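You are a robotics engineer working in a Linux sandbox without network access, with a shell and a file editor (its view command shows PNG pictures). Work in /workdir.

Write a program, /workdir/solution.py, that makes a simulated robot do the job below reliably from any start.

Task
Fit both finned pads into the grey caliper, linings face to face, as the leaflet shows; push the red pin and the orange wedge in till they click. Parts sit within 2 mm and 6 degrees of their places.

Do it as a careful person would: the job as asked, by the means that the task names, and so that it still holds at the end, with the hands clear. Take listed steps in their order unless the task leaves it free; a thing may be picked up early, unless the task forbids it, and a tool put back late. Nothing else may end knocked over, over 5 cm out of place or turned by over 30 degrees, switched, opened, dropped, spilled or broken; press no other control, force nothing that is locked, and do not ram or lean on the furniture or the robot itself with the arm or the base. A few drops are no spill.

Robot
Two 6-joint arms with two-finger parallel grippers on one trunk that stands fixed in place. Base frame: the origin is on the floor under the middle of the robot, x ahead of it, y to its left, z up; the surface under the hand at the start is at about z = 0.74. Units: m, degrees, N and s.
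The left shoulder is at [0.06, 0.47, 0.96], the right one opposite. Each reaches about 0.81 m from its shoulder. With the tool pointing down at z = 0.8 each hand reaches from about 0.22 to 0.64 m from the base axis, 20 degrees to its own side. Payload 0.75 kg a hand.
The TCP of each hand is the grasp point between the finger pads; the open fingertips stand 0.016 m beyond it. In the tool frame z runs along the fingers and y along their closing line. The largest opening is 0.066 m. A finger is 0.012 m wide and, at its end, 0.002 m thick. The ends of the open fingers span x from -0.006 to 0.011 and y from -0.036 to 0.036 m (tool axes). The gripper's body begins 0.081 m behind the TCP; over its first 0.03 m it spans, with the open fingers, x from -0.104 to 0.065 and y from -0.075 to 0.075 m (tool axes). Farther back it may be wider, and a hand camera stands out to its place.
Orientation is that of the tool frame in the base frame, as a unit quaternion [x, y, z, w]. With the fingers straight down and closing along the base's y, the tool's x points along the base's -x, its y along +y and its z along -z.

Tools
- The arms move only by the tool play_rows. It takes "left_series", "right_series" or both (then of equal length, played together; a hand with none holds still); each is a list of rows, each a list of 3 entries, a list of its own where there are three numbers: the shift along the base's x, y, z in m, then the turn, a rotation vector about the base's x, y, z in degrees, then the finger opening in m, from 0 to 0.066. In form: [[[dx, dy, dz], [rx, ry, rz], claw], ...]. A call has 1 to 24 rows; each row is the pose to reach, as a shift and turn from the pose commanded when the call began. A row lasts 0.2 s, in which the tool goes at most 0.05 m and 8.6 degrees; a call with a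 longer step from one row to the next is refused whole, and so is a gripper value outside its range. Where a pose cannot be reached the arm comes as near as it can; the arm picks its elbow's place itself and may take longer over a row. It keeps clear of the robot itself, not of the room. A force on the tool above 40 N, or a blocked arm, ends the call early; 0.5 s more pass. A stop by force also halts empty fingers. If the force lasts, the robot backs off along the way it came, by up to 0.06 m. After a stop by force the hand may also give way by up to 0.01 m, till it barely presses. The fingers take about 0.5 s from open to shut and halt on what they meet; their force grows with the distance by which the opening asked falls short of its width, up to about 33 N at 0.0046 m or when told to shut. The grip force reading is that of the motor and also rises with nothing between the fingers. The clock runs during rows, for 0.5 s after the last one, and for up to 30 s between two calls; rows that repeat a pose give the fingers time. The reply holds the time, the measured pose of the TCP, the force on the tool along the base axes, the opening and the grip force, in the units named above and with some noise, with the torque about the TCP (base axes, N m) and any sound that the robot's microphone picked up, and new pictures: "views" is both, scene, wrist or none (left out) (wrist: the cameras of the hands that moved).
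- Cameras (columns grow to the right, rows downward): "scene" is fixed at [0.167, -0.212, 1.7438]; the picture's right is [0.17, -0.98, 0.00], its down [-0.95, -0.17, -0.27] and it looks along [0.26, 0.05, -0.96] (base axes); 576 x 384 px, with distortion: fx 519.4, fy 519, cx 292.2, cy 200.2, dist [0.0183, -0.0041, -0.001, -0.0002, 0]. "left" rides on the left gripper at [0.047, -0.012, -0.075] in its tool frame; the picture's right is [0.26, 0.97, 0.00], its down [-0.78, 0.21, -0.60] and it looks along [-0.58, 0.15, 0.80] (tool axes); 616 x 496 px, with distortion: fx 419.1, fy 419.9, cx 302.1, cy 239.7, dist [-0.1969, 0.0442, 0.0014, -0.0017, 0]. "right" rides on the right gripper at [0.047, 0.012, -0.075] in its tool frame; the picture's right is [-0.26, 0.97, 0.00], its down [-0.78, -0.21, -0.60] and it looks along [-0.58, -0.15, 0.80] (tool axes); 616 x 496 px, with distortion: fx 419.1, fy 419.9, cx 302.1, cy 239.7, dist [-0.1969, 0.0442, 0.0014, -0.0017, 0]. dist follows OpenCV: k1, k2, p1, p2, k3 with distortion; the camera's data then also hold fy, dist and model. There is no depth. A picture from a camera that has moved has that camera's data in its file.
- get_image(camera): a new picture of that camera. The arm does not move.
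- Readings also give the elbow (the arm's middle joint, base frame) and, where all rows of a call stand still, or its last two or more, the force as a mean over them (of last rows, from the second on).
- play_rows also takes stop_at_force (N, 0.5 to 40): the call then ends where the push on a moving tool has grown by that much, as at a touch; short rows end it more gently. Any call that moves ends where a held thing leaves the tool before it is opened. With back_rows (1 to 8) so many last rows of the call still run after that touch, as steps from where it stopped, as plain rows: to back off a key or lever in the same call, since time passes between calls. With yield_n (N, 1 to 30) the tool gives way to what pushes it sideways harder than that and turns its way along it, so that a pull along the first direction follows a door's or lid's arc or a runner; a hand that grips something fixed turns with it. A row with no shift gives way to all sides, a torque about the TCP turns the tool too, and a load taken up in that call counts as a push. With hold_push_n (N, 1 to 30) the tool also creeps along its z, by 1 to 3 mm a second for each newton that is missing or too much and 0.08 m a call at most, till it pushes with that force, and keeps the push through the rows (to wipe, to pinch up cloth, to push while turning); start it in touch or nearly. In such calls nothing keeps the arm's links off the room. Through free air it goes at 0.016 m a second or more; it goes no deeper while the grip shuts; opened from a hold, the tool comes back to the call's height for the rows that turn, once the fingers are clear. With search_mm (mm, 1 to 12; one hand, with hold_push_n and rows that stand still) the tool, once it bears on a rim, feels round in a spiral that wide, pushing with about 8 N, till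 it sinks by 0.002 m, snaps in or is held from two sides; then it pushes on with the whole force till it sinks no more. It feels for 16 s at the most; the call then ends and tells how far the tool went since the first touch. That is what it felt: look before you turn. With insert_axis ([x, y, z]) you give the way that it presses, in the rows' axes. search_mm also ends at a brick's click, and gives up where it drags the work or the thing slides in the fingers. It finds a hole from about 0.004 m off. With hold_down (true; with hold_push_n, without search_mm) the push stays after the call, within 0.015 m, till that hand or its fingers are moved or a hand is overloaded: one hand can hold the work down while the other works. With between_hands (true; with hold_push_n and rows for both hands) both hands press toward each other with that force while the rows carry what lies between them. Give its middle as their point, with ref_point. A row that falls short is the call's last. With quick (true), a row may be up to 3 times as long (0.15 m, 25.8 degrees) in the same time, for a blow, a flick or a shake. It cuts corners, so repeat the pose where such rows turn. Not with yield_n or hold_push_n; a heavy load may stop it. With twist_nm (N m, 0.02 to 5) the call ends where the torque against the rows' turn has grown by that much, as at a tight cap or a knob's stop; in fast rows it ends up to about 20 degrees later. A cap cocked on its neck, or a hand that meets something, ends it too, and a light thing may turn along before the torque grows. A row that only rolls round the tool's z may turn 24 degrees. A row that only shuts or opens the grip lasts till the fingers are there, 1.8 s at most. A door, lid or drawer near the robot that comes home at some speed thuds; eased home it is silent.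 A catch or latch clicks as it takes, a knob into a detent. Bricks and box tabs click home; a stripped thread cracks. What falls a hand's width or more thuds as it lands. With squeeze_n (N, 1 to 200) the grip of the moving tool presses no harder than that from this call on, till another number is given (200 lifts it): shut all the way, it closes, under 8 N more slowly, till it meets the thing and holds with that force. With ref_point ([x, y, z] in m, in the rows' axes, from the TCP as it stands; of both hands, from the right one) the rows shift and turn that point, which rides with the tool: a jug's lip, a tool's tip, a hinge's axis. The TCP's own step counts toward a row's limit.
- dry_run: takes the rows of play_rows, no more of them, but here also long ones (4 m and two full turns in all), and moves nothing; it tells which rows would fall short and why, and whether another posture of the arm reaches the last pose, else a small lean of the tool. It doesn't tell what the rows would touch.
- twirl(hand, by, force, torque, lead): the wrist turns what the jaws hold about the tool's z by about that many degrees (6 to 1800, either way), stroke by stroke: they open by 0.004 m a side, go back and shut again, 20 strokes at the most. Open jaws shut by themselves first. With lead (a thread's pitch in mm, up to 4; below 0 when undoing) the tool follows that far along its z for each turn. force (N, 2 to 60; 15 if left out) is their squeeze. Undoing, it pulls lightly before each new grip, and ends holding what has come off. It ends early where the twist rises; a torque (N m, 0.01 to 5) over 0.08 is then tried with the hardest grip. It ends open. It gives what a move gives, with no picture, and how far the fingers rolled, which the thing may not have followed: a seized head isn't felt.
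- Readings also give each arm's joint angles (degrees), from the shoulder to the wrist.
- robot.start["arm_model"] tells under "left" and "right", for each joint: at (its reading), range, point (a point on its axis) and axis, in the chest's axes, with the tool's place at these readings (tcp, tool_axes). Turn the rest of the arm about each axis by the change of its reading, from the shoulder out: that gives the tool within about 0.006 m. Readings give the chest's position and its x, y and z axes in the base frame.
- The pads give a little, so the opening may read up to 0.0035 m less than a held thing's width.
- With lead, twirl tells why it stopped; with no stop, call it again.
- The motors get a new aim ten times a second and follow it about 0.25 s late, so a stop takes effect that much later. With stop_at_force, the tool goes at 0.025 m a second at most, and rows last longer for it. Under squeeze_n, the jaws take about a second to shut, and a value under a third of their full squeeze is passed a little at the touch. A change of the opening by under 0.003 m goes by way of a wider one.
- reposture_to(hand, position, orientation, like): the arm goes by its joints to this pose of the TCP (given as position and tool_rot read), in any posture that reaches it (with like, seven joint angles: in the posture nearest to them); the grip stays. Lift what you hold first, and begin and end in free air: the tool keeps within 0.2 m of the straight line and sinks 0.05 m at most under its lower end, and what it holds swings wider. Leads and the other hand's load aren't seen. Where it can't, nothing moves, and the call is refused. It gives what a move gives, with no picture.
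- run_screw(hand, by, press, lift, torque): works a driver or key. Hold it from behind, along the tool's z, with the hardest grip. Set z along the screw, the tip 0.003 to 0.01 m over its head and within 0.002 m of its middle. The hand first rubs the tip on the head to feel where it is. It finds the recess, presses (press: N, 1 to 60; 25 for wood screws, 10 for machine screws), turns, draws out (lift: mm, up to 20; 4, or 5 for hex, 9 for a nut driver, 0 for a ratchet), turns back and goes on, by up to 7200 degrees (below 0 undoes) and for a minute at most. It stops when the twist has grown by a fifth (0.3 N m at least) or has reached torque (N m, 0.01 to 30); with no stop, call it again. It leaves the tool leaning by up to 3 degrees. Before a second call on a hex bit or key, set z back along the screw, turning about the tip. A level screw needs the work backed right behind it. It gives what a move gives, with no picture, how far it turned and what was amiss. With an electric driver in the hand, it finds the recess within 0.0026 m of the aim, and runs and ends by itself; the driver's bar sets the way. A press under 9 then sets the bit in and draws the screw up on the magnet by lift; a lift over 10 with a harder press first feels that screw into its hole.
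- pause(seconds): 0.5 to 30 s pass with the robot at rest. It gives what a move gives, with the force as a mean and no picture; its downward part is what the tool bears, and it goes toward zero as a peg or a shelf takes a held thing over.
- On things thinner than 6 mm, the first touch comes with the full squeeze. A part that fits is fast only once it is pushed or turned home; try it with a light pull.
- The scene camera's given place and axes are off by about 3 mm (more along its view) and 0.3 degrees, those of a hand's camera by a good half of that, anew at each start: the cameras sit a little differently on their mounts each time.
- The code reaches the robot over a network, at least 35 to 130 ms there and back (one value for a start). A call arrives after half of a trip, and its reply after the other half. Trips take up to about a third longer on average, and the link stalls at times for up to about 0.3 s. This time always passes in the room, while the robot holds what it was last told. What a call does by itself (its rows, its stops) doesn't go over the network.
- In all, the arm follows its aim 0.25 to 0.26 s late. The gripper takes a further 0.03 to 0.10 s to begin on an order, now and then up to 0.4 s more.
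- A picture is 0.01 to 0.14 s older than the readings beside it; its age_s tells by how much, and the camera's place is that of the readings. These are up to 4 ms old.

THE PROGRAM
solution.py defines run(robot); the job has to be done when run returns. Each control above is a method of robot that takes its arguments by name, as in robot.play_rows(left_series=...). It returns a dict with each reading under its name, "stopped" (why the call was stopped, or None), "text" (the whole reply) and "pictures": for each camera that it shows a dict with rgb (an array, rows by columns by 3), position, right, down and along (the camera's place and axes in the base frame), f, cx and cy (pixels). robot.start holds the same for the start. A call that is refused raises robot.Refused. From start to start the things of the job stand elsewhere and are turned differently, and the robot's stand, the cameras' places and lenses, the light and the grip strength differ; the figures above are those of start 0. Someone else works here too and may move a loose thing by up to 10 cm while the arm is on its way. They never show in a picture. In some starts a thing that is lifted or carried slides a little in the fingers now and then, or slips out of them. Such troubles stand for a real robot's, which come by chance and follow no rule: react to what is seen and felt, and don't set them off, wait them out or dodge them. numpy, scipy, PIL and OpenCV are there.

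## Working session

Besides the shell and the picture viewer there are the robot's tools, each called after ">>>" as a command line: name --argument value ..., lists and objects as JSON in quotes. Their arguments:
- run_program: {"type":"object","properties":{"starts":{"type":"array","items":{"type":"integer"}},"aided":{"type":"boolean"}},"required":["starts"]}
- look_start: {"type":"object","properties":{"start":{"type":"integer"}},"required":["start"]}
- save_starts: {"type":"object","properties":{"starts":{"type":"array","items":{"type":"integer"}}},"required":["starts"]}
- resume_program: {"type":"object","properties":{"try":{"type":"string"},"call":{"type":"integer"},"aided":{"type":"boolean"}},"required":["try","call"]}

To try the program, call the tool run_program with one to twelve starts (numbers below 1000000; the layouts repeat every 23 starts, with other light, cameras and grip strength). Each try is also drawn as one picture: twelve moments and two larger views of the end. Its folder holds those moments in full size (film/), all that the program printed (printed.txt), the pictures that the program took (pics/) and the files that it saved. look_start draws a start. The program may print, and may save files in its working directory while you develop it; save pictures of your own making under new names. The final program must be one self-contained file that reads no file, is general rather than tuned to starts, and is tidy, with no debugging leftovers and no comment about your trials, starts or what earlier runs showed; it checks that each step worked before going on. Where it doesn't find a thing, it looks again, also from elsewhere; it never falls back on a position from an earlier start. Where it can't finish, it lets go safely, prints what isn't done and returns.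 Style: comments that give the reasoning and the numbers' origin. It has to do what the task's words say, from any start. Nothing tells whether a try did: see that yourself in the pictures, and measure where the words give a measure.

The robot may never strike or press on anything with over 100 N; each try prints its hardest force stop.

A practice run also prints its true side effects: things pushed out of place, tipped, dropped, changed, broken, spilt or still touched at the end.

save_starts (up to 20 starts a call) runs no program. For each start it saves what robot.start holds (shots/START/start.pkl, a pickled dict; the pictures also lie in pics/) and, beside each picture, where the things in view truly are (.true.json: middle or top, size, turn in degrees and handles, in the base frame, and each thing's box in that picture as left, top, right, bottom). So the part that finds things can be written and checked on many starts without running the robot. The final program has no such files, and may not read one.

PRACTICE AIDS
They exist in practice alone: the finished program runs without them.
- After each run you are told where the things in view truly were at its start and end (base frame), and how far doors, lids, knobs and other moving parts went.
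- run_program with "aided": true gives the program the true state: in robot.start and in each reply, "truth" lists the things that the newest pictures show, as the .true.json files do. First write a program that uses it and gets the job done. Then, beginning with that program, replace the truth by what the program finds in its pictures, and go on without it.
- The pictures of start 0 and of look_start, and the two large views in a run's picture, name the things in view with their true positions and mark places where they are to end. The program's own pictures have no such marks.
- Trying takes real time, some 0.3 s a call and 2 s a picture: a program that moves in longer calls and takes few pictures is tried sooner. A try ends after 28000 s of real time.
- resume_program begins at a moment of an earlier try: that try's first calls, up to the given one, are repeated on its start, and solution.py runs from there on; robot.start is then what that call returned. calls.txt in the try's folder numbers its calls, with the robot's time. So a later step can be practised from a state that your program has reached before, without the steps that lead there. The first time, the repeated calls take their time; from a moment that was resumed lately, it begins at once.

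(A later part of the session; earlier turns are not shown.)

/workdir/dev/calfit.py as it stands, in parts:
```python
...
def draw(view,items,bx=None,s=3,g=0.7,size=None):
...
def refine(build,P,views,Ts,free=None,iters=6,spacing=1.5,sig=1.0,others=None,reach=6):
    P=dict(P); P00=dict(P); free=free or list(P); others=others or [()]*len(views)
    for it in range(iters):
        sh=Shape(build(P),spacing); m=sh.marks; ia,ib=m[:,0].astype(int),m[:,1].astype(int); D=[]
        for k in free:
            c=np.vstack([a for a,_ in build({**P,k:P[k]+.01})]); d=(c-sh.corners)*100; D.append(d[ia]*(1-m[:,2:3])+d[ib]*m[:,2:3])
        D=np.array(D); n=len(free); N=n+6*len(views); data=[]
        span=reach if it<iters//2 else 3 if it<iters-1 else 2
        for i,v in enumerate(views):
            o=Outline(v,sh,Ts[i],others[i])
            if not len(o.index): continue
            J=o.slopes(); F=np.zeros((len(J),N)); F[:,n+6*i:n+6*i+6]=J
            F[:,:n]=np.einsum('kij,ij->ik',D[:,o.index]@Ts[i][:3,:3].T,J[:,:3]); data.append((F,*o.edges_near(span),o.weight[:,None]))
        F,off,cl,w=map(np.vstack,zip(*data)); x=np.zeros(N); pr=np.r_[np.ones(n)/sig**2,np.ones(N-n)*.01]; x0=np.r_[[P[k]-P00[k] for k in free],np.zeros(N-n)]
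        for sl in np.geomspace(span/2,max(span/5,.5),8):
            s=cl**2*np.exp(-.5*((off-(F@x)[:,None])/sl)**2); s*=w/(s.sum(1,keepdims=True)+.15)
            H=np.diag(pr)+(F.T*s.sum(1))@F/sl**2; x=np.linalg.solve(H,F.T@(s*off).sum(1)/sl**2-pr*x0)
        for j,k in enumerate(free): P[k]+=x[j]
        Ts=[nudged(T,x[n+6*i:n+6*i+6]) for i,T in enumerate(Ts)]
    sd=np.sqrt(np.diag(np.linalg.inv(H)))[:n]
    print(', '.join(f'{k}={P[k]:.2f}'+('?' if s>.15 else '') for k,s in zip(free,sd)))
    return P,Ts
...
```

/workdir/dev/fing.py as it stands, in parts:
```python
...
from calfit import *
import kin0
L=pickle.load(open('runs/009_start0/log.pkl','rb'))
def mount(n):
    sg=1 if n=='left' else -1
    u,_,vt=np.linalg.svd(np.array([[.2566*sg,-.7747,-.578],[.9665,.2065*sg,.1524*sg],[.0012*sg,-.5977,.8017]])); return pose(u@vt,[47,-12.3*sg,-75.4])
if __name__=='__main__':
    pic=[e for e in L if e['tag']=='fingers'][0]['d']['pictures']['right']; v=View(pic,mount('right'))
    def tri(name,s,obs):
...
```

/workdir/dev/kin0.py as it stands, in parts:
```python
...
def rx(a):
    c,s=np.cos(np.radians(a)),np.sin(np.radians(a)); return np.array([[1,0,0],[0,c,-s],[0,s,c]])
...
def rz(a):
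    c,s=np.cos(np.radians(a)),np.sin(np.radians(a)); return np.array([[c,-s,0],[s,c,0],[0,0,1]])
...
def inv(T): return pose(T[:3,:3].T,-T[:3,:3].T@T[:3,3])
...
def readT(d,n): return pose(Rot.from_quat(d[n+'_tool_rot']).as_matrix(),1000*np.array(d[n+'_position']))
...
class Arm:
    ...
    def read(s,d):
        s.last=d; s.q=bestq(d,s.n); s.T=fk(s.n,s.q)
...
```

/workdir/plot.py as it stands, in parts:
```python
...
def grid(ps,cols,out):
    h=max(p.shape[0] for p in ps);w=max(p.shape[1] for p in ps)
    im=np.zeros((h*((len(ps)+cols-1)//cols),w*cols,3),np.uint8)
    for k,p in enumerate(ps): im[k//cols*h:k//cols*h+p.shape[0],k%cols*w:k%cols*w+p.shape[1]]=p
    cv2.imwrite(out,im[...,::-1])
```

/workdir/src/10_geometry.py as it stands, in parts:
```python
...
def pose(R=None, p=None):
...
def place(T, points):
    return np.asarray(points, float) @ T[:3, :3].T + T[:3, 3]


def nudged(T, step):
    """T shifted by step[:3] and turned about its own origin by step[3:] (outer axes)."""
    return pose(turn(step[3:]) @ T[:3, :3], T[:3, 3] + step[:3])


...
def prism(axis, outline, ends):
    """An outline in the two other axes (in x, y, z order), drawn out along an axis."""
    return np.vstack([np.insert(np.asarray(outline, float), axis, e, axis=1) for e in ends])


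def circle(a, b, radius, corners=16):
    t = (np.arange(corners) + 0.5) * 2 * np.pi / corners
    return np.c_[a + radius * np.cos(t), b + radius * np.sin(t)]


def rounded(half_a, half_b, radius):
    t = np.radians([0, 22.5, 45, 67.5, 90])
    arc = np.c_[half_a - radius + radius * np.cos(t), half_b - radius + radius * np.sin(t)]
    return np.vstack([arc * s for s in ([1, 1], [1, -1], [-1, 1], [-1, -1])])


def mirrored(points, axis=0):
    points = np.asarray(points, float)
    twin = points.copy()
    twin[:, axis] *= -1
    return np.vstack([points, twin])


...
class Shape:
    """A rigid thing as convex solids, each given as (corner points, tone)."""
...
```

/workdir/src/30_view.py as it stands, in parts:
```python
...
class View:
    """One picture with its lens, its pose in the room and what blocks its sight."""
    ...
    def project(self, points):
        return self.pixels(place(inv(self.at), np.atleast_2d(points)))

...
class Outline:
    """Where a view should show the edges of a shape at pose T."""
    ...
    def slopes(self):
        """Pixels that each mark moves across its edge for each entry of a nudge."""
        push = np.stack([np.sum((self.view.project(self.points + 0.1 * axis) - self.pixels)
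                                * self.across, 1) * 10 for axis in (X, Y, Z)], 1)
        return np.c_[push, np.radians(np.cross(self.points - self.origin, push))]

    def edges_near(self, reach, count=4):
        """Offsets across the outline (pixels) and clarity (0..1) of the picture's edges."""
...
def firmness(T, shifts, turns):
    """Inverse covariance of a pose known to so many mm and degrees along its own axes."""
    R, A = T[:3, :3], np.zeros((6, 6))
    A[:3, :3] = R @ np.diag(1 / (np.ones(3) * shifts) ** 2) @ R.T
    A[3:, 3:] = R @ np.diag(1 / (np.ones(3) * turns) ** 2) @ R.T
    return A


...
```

View /workdir/v/a.png

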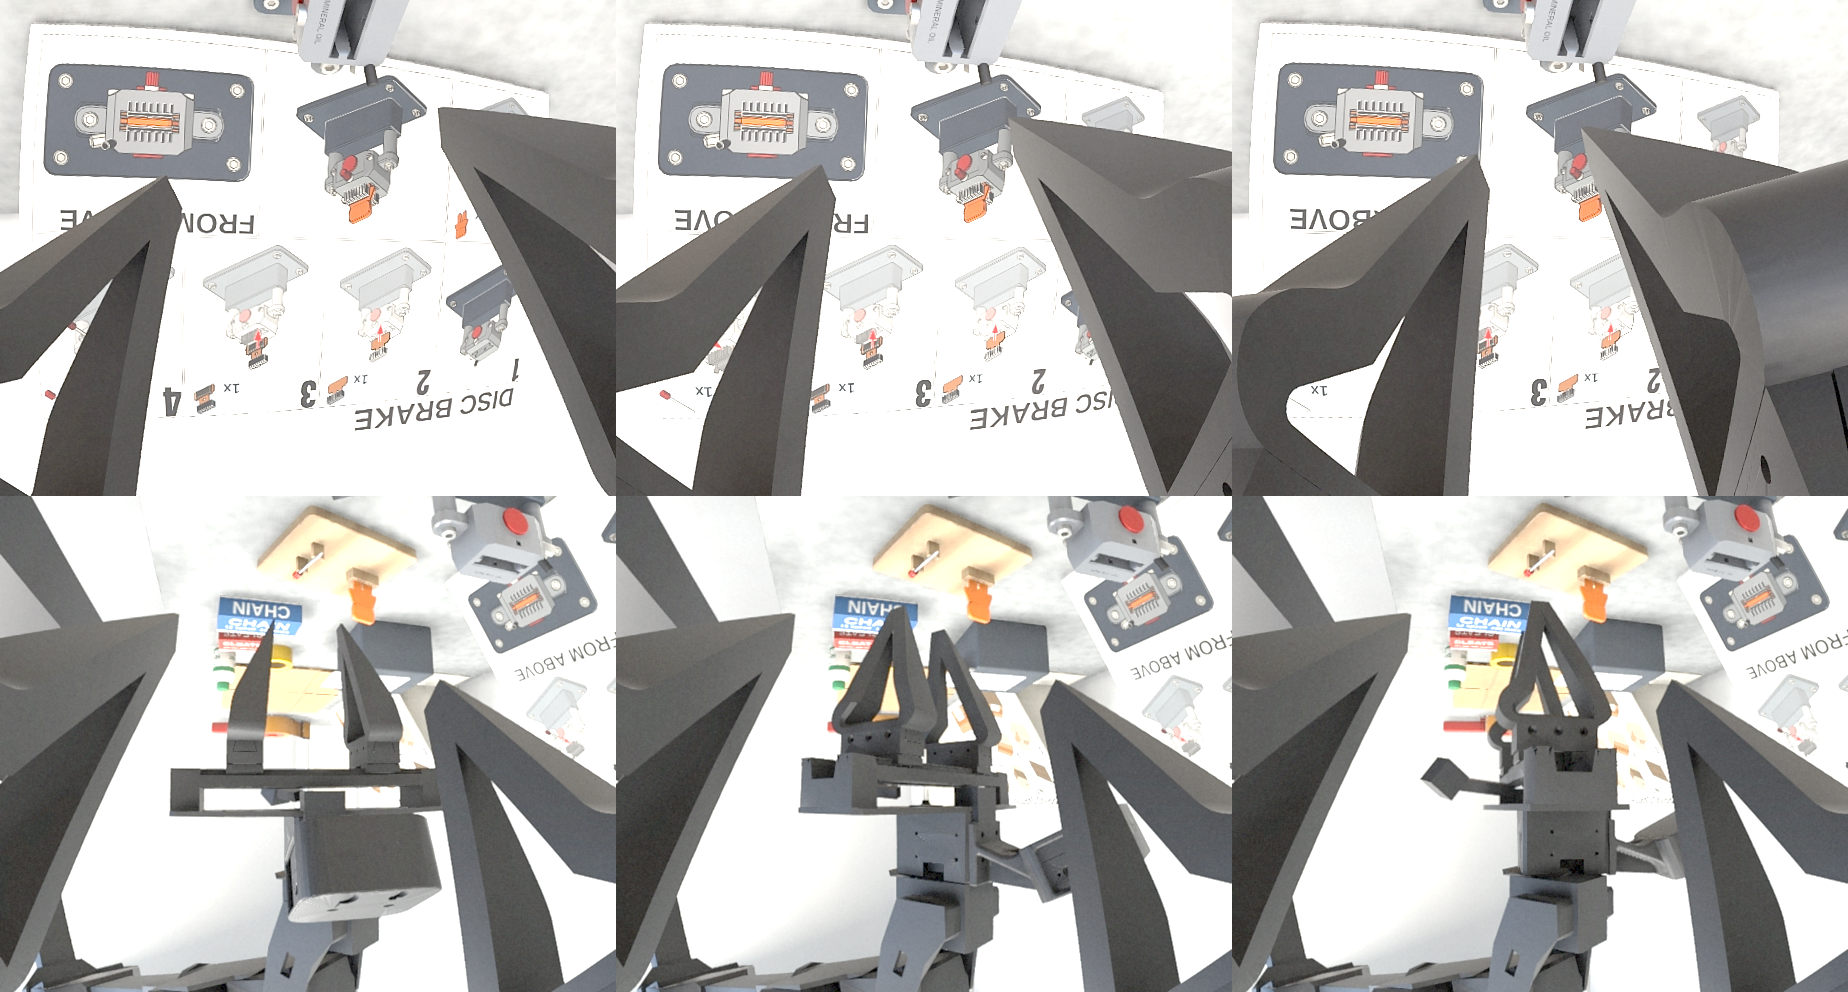

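```bash
cd /workdir && cat > dev/ref2.py <<'E'
import sys; sys.path.insert(0,'dev')
from calfit import *
def refine2(build,P,obs,Ts,priors=None,free=None,spans=(6,6,3,3,2),spacing=1.5,sig=1.0,quiet=False):
    """obs: list of (view, key for build, pose id[, others]); Ts: dict id->pose; priors id->(pose,firm)"""
    P=dict(P); P00=dict(P); free=list(P) if free is None else free; Ts=dict(Ts); ids=list(Ts); n=len(free); N=n+6*len(ids)
    for span in spans:
        cache={}; data=[]
        for v,key,pid,*oth in obs:
            if key not in cache:
                sh=Shape(build(P,key),spacing); m=sh.marks; ia,ib=m[:,0].astype(int),m[:,1].astype(int); D=[]
                for k in free:
                    c=np.vstack([a for a,_ in build({**P,k:P[k]+.01},key)]); d=(c-sh.corners)*100; D.append(d[ia]*(1-m[:,2:3])+d[ib]*m[:,2:3])
                cache[key]=sh,np.array(D).reshape(n,len(m),3)
            sh,D=cache[key]; o=Outline(v,sh,Ts[pid],*oth)
            if not len(o.index): continue
            J=o.slopes(); i=ids.index(pid)
            F=np.c_[np.einsum('kij,ij->ik',D[:,o.index]@Ts[pid][:3,:3].T,J[:,:3]),J]
            data.append((np.r_[np.arange(n),n+6*i+np.arange(6)],F,*o.edges_near(span),o.weight[:,None]))
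        H0=np.zeros((N,N)); H0[:n,:n]=np.eye(n)/sig**2; x0=np.zeros(N); x0[:n]=[P[k]-P00[k] for k in free]
        for i,pid in enumerate(ids):
            s=slice(n+6*i,n+6*i+6)
            if priors and pid in priors: H0[s,s]=priors[pid][1]; x0[s]=gap(Ts[pid],priors[pid][0])
            else: H0[s,s]=np.eye(6)*.01
        x=np.zeros(N)
        for sl in np.geomspace(span/2,max(span/5,.5),8):
            H=H0.copy(); b=-H0@x0
            for ix,F,off,cl,w in data:
                s=cl**2*np.exp(-.5*((off-(F@x[ix])[:,None])/sl)**2); s*=.25*w/(s.sum(1,keepdims=True)+.15)
                H[np.ix_(ix,ix)]+=(F.T*s.sum(1))@F/sl**2; b[ix]+=F.T@(s*off).sum(1)/sl**2
            x=np.linalg.solve(H,b)
        for j,k in enumerate(free): P[k]+=x[j]
        for i,pid in enumerate(ids): Ts[pid]=nudged(Ts[pid],x[n+6*i:n+6*i+6])
    sd=np.sqrt(np.diag(np.linalg.inv(H)))[:n]
    if not quiet: print(', '.join(f'{k}={P[k]:.2f}'+('?' if s>.3 else '') for k,s in zip(free,sd)))
    return P,Ts
STARTS=[1,2,3,4,5,6,9,10,11,12,16,18]
def log(s,r='010'): return pickle.load(open(f'runs/{r}_start{s}/log.pkl','rb'))
def mount(n):
    sg=1 if n=='left' else -1
    u,_,vt=np.linalg.svd(np.array([[.2566*sg,-.7747,-.578],[.9665,.2065*sg,.1524*sg],[.0012*sg,-.5977,.8017]])); return pose(u@vt,[47,-12.3*sg,-75.4])
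E
cat > dev/fing2.py <<'E'
from ref2 import *
PF=dict(a0=8,b0=-1,tz=15.5,a1=24,b1=-20,t0=1.5,t1=8,t2=14,t3=18,t4=20.5,y0=0,y1=0,lx=20,lz=-52,lr=9.5,lt=21)
def fingers(p,w):
    p=NS(**p); pts=[]
    for z,t in zip((p.tz,0,-15,-30,-45),(p.t0,p.t1,p.t2,p.t3,p.t4)):
        f=(p.tz-z)/(p.tz+45)
        for x in (p.a0+(p.a1-p.a0)*f,p.b0+(p.b1-p.b0)*f):
            pts.append((x,t,z))
            if z in (p.tz,-45): pts.append((x,p.y0+(p.y1-p.y0)*f,z))
    S=[np.array(pts),prism(1,circle(p.lx,p.lz,p.lr),(p.y1,p.lt))]
    return [((s+[0,w/2,0])*[1,g,1],DARK) for s in S for g in (1,-1)]
obs=[];Ts={};pri={}
for s in STARTS:
    L=log(s)
    for n in ('left','right'):
        es=[e for e in L if e.get('n')==n and e['tag'] in('survey','f28','cal')]
        for e in (es[0],es[3],es[-1]):
            v=View(e['d']['pictures'][n],mount(n)); v.free[400:]=0; v.rgb=v.smooth
            obs.append((v,round(1000*e['d'][n+'_width'],1),(s,n)))
        Ts[s,n]=np.eye(4); 
        A=np.eye(6); c=-mount(n)[:3,3]; A[:3,3:]=np.radians(np.array([[0,-c[2],c[1]],[c[2],0,-c[0]],[-c[1],c[0],0]]))
        pri[s,n]=(np.eye(4),A.T@firmness(np.eye(4),1.7,.2)@A)
print(sorted({o[1] for o in obs}))
P,Ts=refine2(fingers,PF,obs,Ts,pri,spans=(24,16,10,6,3,2),spacing=1,sig=3)
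G=np.array([gap(inv(T)@mount(k[1]),mount(k[1])) for k,T in Ts.items()]); print(G[::2].mean(0),G[1::2].mean(0),G.std(0))
pickle.dump((P,Ts),open('dev/fing2.pkl','wb'))
grid([draw(v,[(Shape(fingers(P,w),1),Ts[k])],np.array([0,60,616,400]),1,.6) for v,w,k in [obs[i] for i in (0,2,5,45,44,47)]],3,'v/a.png')
E
time PYTHONPATH=dev python3 dev/fing2.py
```

```text
Traceback (most recent call last):
  File "/workdir/dev/fing2.py", line 1, in <module>
    from ref2 import *
  File "/workdir/dev/ref2.py", line 2, in <module>
    from calfit import *
  File "/workdir/dev/calfit.py", line 2, in <module>
    for f in ('10_geometry','30_view'): exec(open(f'src/{f}.py').read())
                                        ~~~~^^^^^^^^^^^^^^^^^^^^^^^^^^^^
  File "<string>", line 3, in <module>
ModuleNotFoundError: No module named 'cv2'

real	0m0.059s
user	0m0.050s
sys	0m0.008s
```

View /workdir/v/a.png

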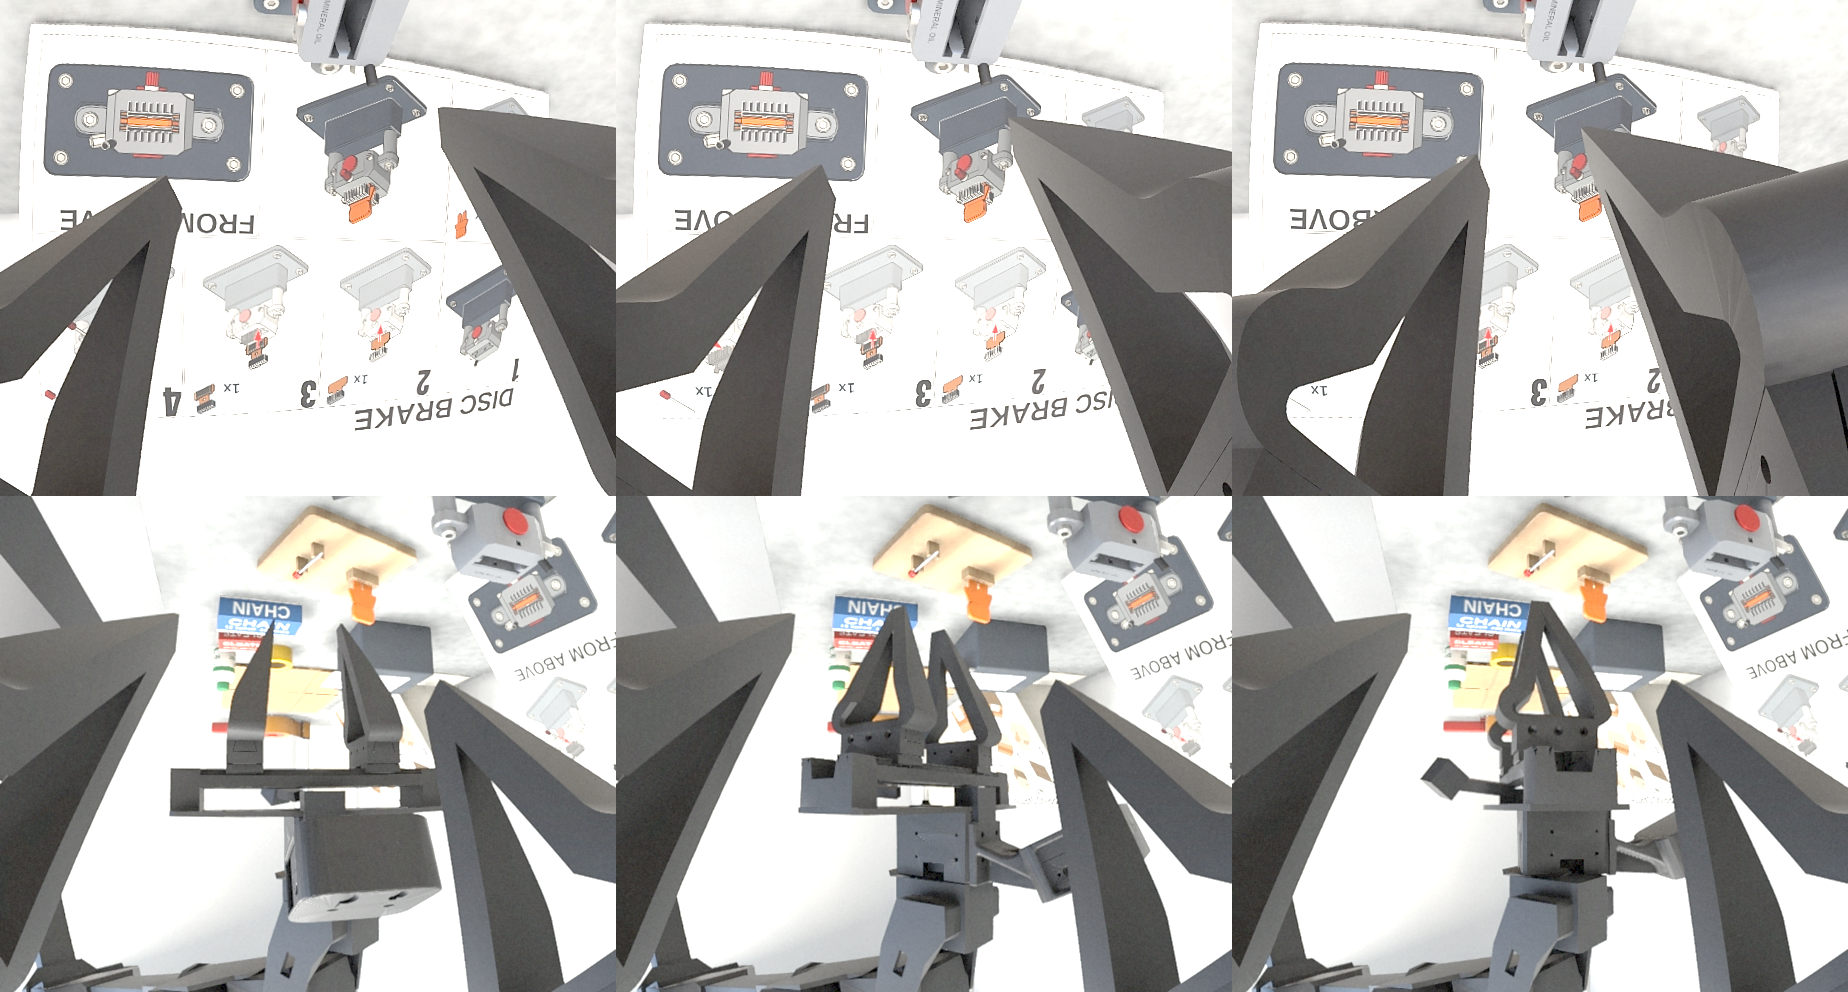

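```bash
cd /workdir && rm v/a.png; time python3 dev/fing2.py
```

```text
[27.9, 28.0, 28.1, 65.9, 66.0, 66.1]
a0=7.63?, b0=-2.37?, tz=14.18, a1=19.20?, b1=-23.37?, t0=1.59, t1=8.09, t2=14.00?, t3=18.00?, t4=28.34, y0=-0.04, y1=5.75, lx=16.48?, lz=-53.41, lr=10.90, lt=20.86?
[-0.21 -0.21 -2.31 -0.1  -0.02  0.01] [ 0.57  0.74 -3.07 -0.03 -0.01  0.02] [1.56 1.19 1.68 0.1  0.09 0.09]
real	0m6.451s
user	0m6.515s
sys	0m0.434s
```

View /workdir/v/a.png

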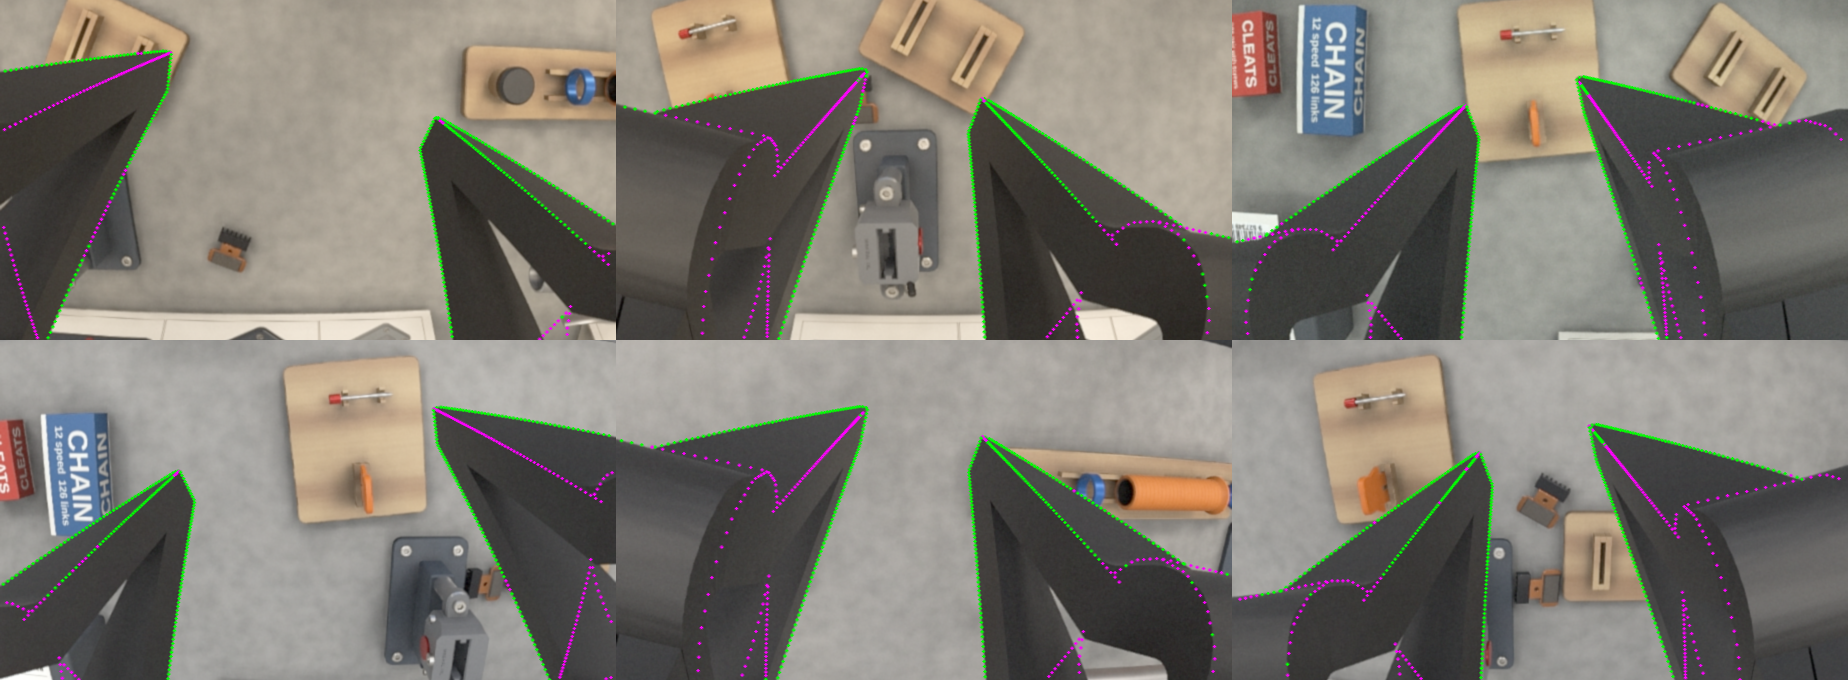

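```bash
cd /workdir && rm v/a.png; python3 - <<'E'
s=open('dev/fing2.py').read()
s=s.replace("PF=dict(a0=8,b0=-1,tz=15.5,a1=24,b1=-20,t0=1.5,t1=8,t2=14,t3=18,t4=20.5,y0=0,y1=0,lx=20,lz=-52,lr=9.5,lt=21)","PF=dict(a0=7.6,b0=-2.4,tz=16,a1=19,b1=-23,t0=1.5,t1=8.5,t4=28,y0=0,y1=5,lx=16.5,lz=-51.5,lr=10.9,lt=29)")
s=s.replace("zip((p.tz,0,-15,-30,-45),(p.t0,p.t1,p.t2,p.t3,p.t4))","zip((p.tz,0,-45),(p.t0,p.t1,p.t4))")
s=s.replace("print(sorted({o[1] for o in obs}))","""for e in log(0,'009'):
    if e['tag']=='fingers':
        n=e['n']; v=View(e['d']['pictures'][n],mount(n)); obs.append((v,round(1000*e['d'][n+'_width'],1),(0,n))); Ts[0,n]=np.eye(4); pri[0,n]=pri[1,n]""")
s=s.replace("sig=3)","sig=20)").replace("(0,2,5,45,44,47)]],3,","(-8,-7,-2)]]+ims,3,")
s=s.replace("pickle.dump(","""import kin0
ims=[]
for e in [e for e in log(0,'009') if e['tag']=='other'][:3]:
    v=View(e['d']['pictures']['left']); T=kin0.readT(e['d'],'right'); sh=Shape(fingers(P,40),1)
    f=max([Fit([v],sh,nudged(T,np.r_[a,0,b,0,0,0]),firmness(T,8,3),16) for a in(-8,0,8) for b in (-8,0,8)],key=lambda f:f.score); print(gap(f.at,T),f.score)
    ims.append(draw(v,[(sh,f.at)],size=(616,500),g=.5))
pickle.dump(""")
open('dev/fing2.py','w').write(s)
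E
python3 dev/fing2.py
```

```text
a0=7.59?, b0=-2.41?, tz=16.43, a1=19.49?, b1=-24.41?, t0=1.58, t1=9.18, t4=29.56, y0=-0.06, y1=6.04, lx=15.32?, lz=-51.33, lr=11.71, lt=24.99
[-0.47 -0.3   0.16 -0.11 -0.01  0.01] [ 0.47  0.61 -0.75  0.    0.02  0.02] [1.57 1.23 1.7  0.13 0.1  0.09]
[-4.18  8.35  6.27  0.67  1.45 -0.23] 0.4233982361179131
[-4.29  7.15  4.52  0.39  1.9   0.17] 0.3293440061016574
[-1.84 -9.13 -4.51 -1.65  1.28  0.95] 0.3924961621881429
```

View /workdir/v/a.png

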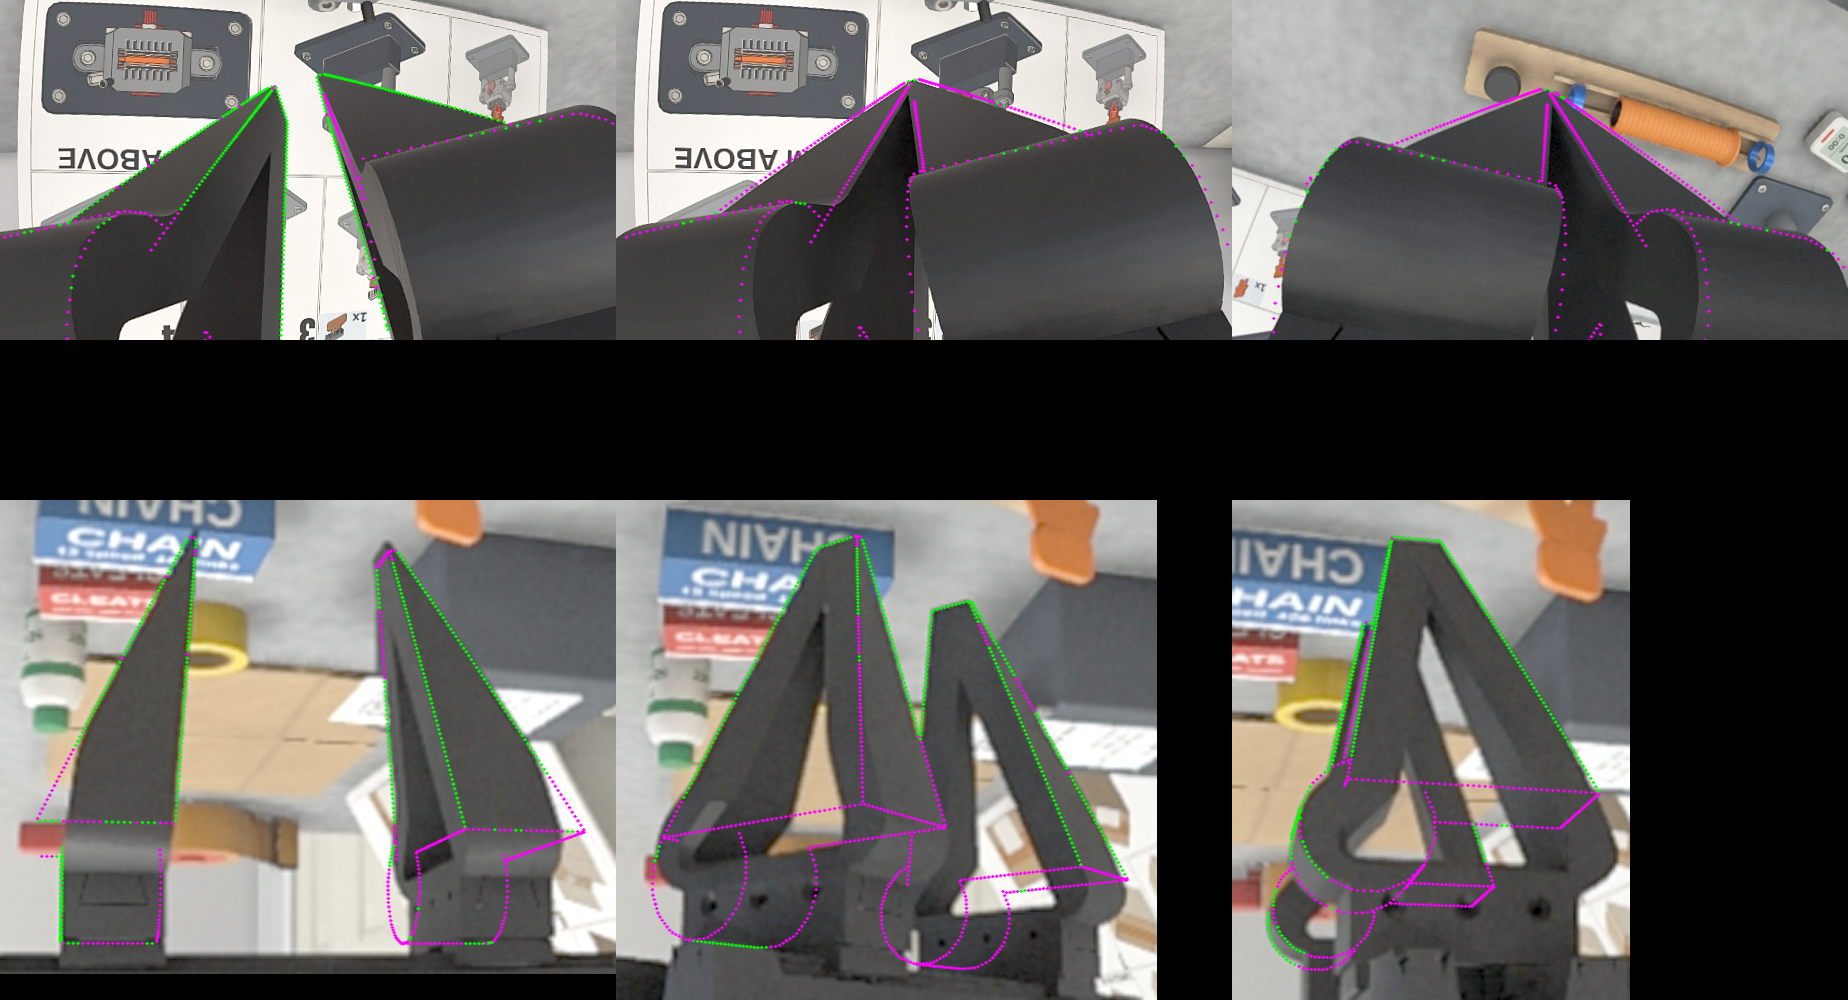

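```bash
cd /workdir && rm v/a.png
cat > dev/pb1.py <<'E'
from ref2 import *
E=pickle.load(open('dev/views7.pkl','rb'))
ims=[]
for k,e in E.items():
    if 219<=int(k)<=246:
        v=View(e['d']['pictures'][e['n']]); c=v.project([471,-252,775] if int(k)<246 else [342,-10,752])[0].astype(int); r=110 if int(k)<246 else 170
        im=cv2.getRectSubPix(v.rgb,(2*r,2*r),tuple(map(float,c))); im=cv2.resize(im,(460,460),interpolation=cv2.INTER_CUBIC); ims.append(np.clip(im,0,255).astype('uint8')); print(k,v.at[:3,3])
grid(ims,4,'v/a.png')
E
python3 dev/pb1.py
```

```text
219 [ 471.2 -255.   923.9]
226 [ 443.4 -342.1  876.5]
233 [ 500.1 -171.7  882.3]
238 [ 379.7 -218.8  867. ]
246 [343.4   6.4 911.3]
```

View /workdir/v/a.png

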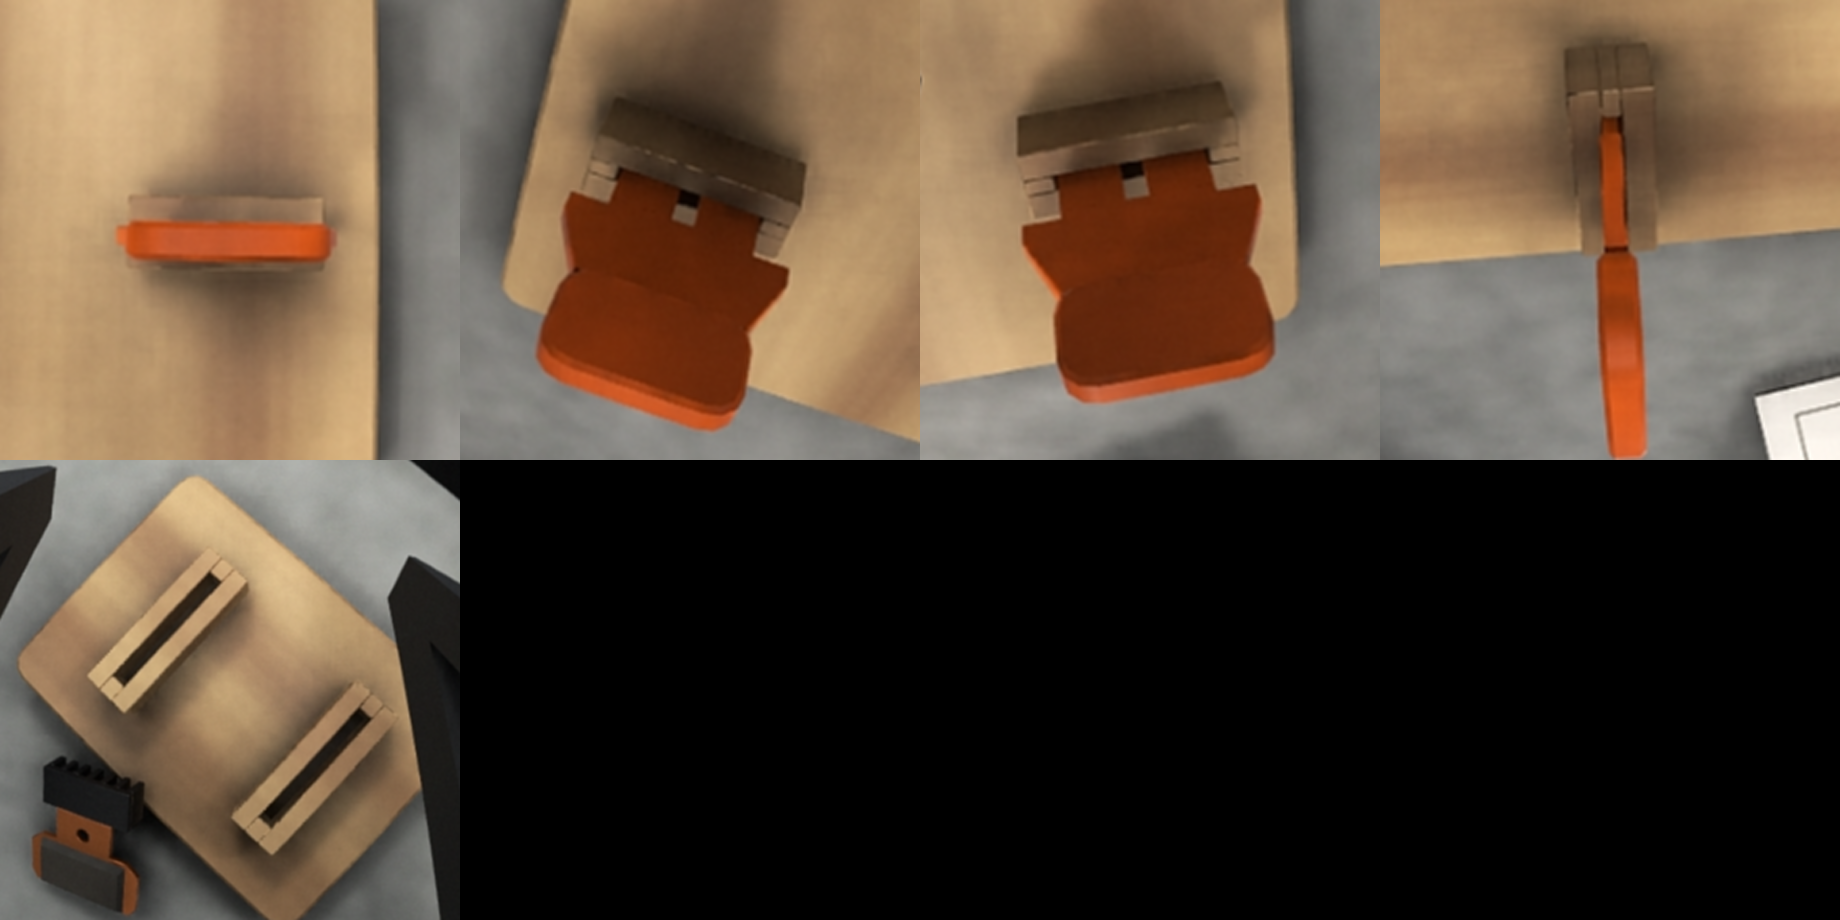

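```bash
cd /workdir && rm v/a.png; cat > dev/pb2.py <<'E'
from ref2 import *
E=pickle.load(open('dev/views7.pkl','rb')); PF,TF=pickle.load(open('dev/fing2.pkl','rb'))
def fmask(v,n,w,T=np.eye(4)):
    at=v.at; v.at=inv(T)@mount(n)
    f=np.array([(x,y,z) for xs,ys,z in (((-2.4,7.6),(0,1.6),16.4),((-24.4,19.5),(6,29.5),-45),((-30,10),(7,25),-60)) for x in xs for y in ys])
    m=np.zeros_like(v.free)
    for s in (f,prism(1,circle(15.3,-51.3,11.7),(6,25))):
        for g in (1,-1): cv2.fillConvexPoly(m,cv2.convexHull(v.project((s+[0,w/2,0])*[1,g,1]).astype('i4')),1)
    v.free[cv2.dilate(m,np.ones((25,25)))>0]=0; v.at=at; return v
P=dict(bx=65,by=55,br=8,bz=8,hx=35,hy=0,hl=18,hw=6,hz=26,cx=-35,c1=-8,c2=18,cw=6,ct=2,cz=27,cv=24,px=-35,py=-21,pz=26,hr=4,hh=9,sr=1.6,sl=45,tr=.3,pl=50,
  wx=35,wy=0,wt=2,fw=13,ft=1.3,sw=2,sz=20,shz=21,shw=18,sh2=24,nw=13.5,nz=37,tw=14.5,t0=36,t1=55,trr=5,tt=2.5)
def pin(p): return [(prism(1,circle(0,0,p.hr),(0,p.hh)),WARM),(np.vstack([prism(1,circle(0,0,p.sr,12),(p.hh,p.sl)),prism(1,circle(0,0,p.tr,12),(p.pl,))]),PLAIN)]
def wedge(p):
    return [(box((s*p.sw,s*p.fw),(-p.ft,p.ft),(0,p.sz)),WARM) for s in (1,-1)]+[(box((-p.fw,p.fw),(-p.ft,p.ft),(p.sz,p.shz+1)),WARM),(prism(1,mirrored([(p.shw,p.shz),(p.shw,p.sh2),(p.nw,p.nz)]),(-p.ft,p.ft)),WARM),(prism(1,rounded(p.tw,(p.t1-p.t0)/2,p.trr)+[0,(p.t1+p.t0)/2],(-p.tt,p.tt)),WARM)]
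def build(p,key=0):
    p=NS(**p); S=[(prism(2,rounded(p.bx,p.by,p.br),(0,p.bz)),WARM),(box((p.hx-p.hl,p.hx+p.hl),(p.hy-p.hw,p.hy+p.hw),(p.bz,p.hz)),PLAIN)]
    S+=[(prism(1,[(p.cx,p.bz),(p.cx,p.cv),(p.cx+s*p.cw,p.cz),(p.cx+s*p.cw,p.bz)],(c-p.ct,c+p.ct)),PLAIN) for c in (p.c1,p.c2) for s in (1,-1)]
    S+=[(a+[p.px,p.py,p.pz],t) for a,t in pin(p)]+[(place(pose(rx(p.wt),[p.wx,p.wy,12]),a),t) for a,t in wedge(p)]
    return S
if __name__=='__main__':
    es=[E[k] for k in '219 226 233 238'.split()]+[e for e in log(0,'009') if e['tag'] in('pin','pinboard')]
    views=[fmask(View(e['d']['pictures']['right']),'right',66) for e in es]
    T=pose(rz(-19),[439,-239,740]); sh=Shape(build(P),1.5); Ts={}
    for i,v in enumerate(views):
        f=max([Fit([v],sh,nudged(T,np.r_[a,b,0,0,0,0]),firmness(T,4,1.5),16) for a in(-6,0,6) for b in (-6,0,6)],key=lambda f:f.score); Ts[i]=f.at
    P,Ts=refine2(build,P,[(v,0,i) for i,v in enumerate(views)],Ts,{i:(T,firmness(T,5,2)) for i in Ts},[k for k in P if k not in('bx','by')],spans=(16,10,10,6,6,3,3,2),spacing=.8,sig=3)
    print(np.array([gap(t,T) for t in Ts.values()]))
    sh=Shape(build(P),1); ims=[]
    for i in (1,2,3,4,5,6,7,9):
        v=views[i]; c=np.clip(v.project(place(Ts[i],[35,0,40] if i<4 else [-35,3,20] if i<8 else [0,0,20]))[0].astype(int),110,[506,386]); ims.append(draw(v,[(sh,Ts[i])],np.r_[c-110,c+110],2.1))
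    grid(ims,4,'v/a.png'); pickle.dump((P,Ts),open('dev/pb2.pkl','wb'))
E
time python3 dev/pb2.py
```

```text
br=6.18, bz=10.08, hx=35.03, hy=-0.04, hl=17.60, hw=1.75, hz=23.18, cx=-35.01, c1=-8.45, c2=20.12, cw=6.01, ct=2.02, cz=27.25, cv=25.25, px=-34.94, py=-21.31, pz=25.29, hr=3.95, hh=8.87, sr=0.01, sl=45.00?, tr=-0.00, pl=50.01?, wx=35.01, wy=0.11, wt=2.15, fw=11.99, ft=1.36, sw=1.87, sz=19.48, shz=21.29, shw=17.96, sh2=25.05?, nw=13.05, nz=37.11, tw=13.80, t0=37.53, t1=53.59, trr=4.43, tt=2.49
[[-2.13  0.21  3.37  0.35  1.54 -2.72]
 [ 1.72  0.68  3.69  1.01 -0.62 -2.87]
 [ 0.86  6.06  2.38  1.12 -0.61 -2.89]
 [-1.53  2.57  2.95  0.92 -0.25 -2.89]
 [-0.41 -1.45  2.94  0.45  0.78 -3.12]
 [ 2.21 -1.18  2.3  -0.   -0.53 -3.  ]
 [-2.83  1.49  2.07  0.8  -1.23 -2.79]
 [-2.06 -4.44  1.63 -0.36  0.76 -2.98]
 [ 3.84  0.86  1.5   0.8  -1.73 -2.58]
 [-0.24 -0.78  3.76  1.25 -0.17 -2.81]
 [ 5.2  -0.88  1.07 -0.19 -0.32 -3.1 ]
 [ 1.37  6.77  0.53  2.07 -0.97 -1.87]]
real	0m9.655s
user	0m12.010s
sys	0m0.572s
```

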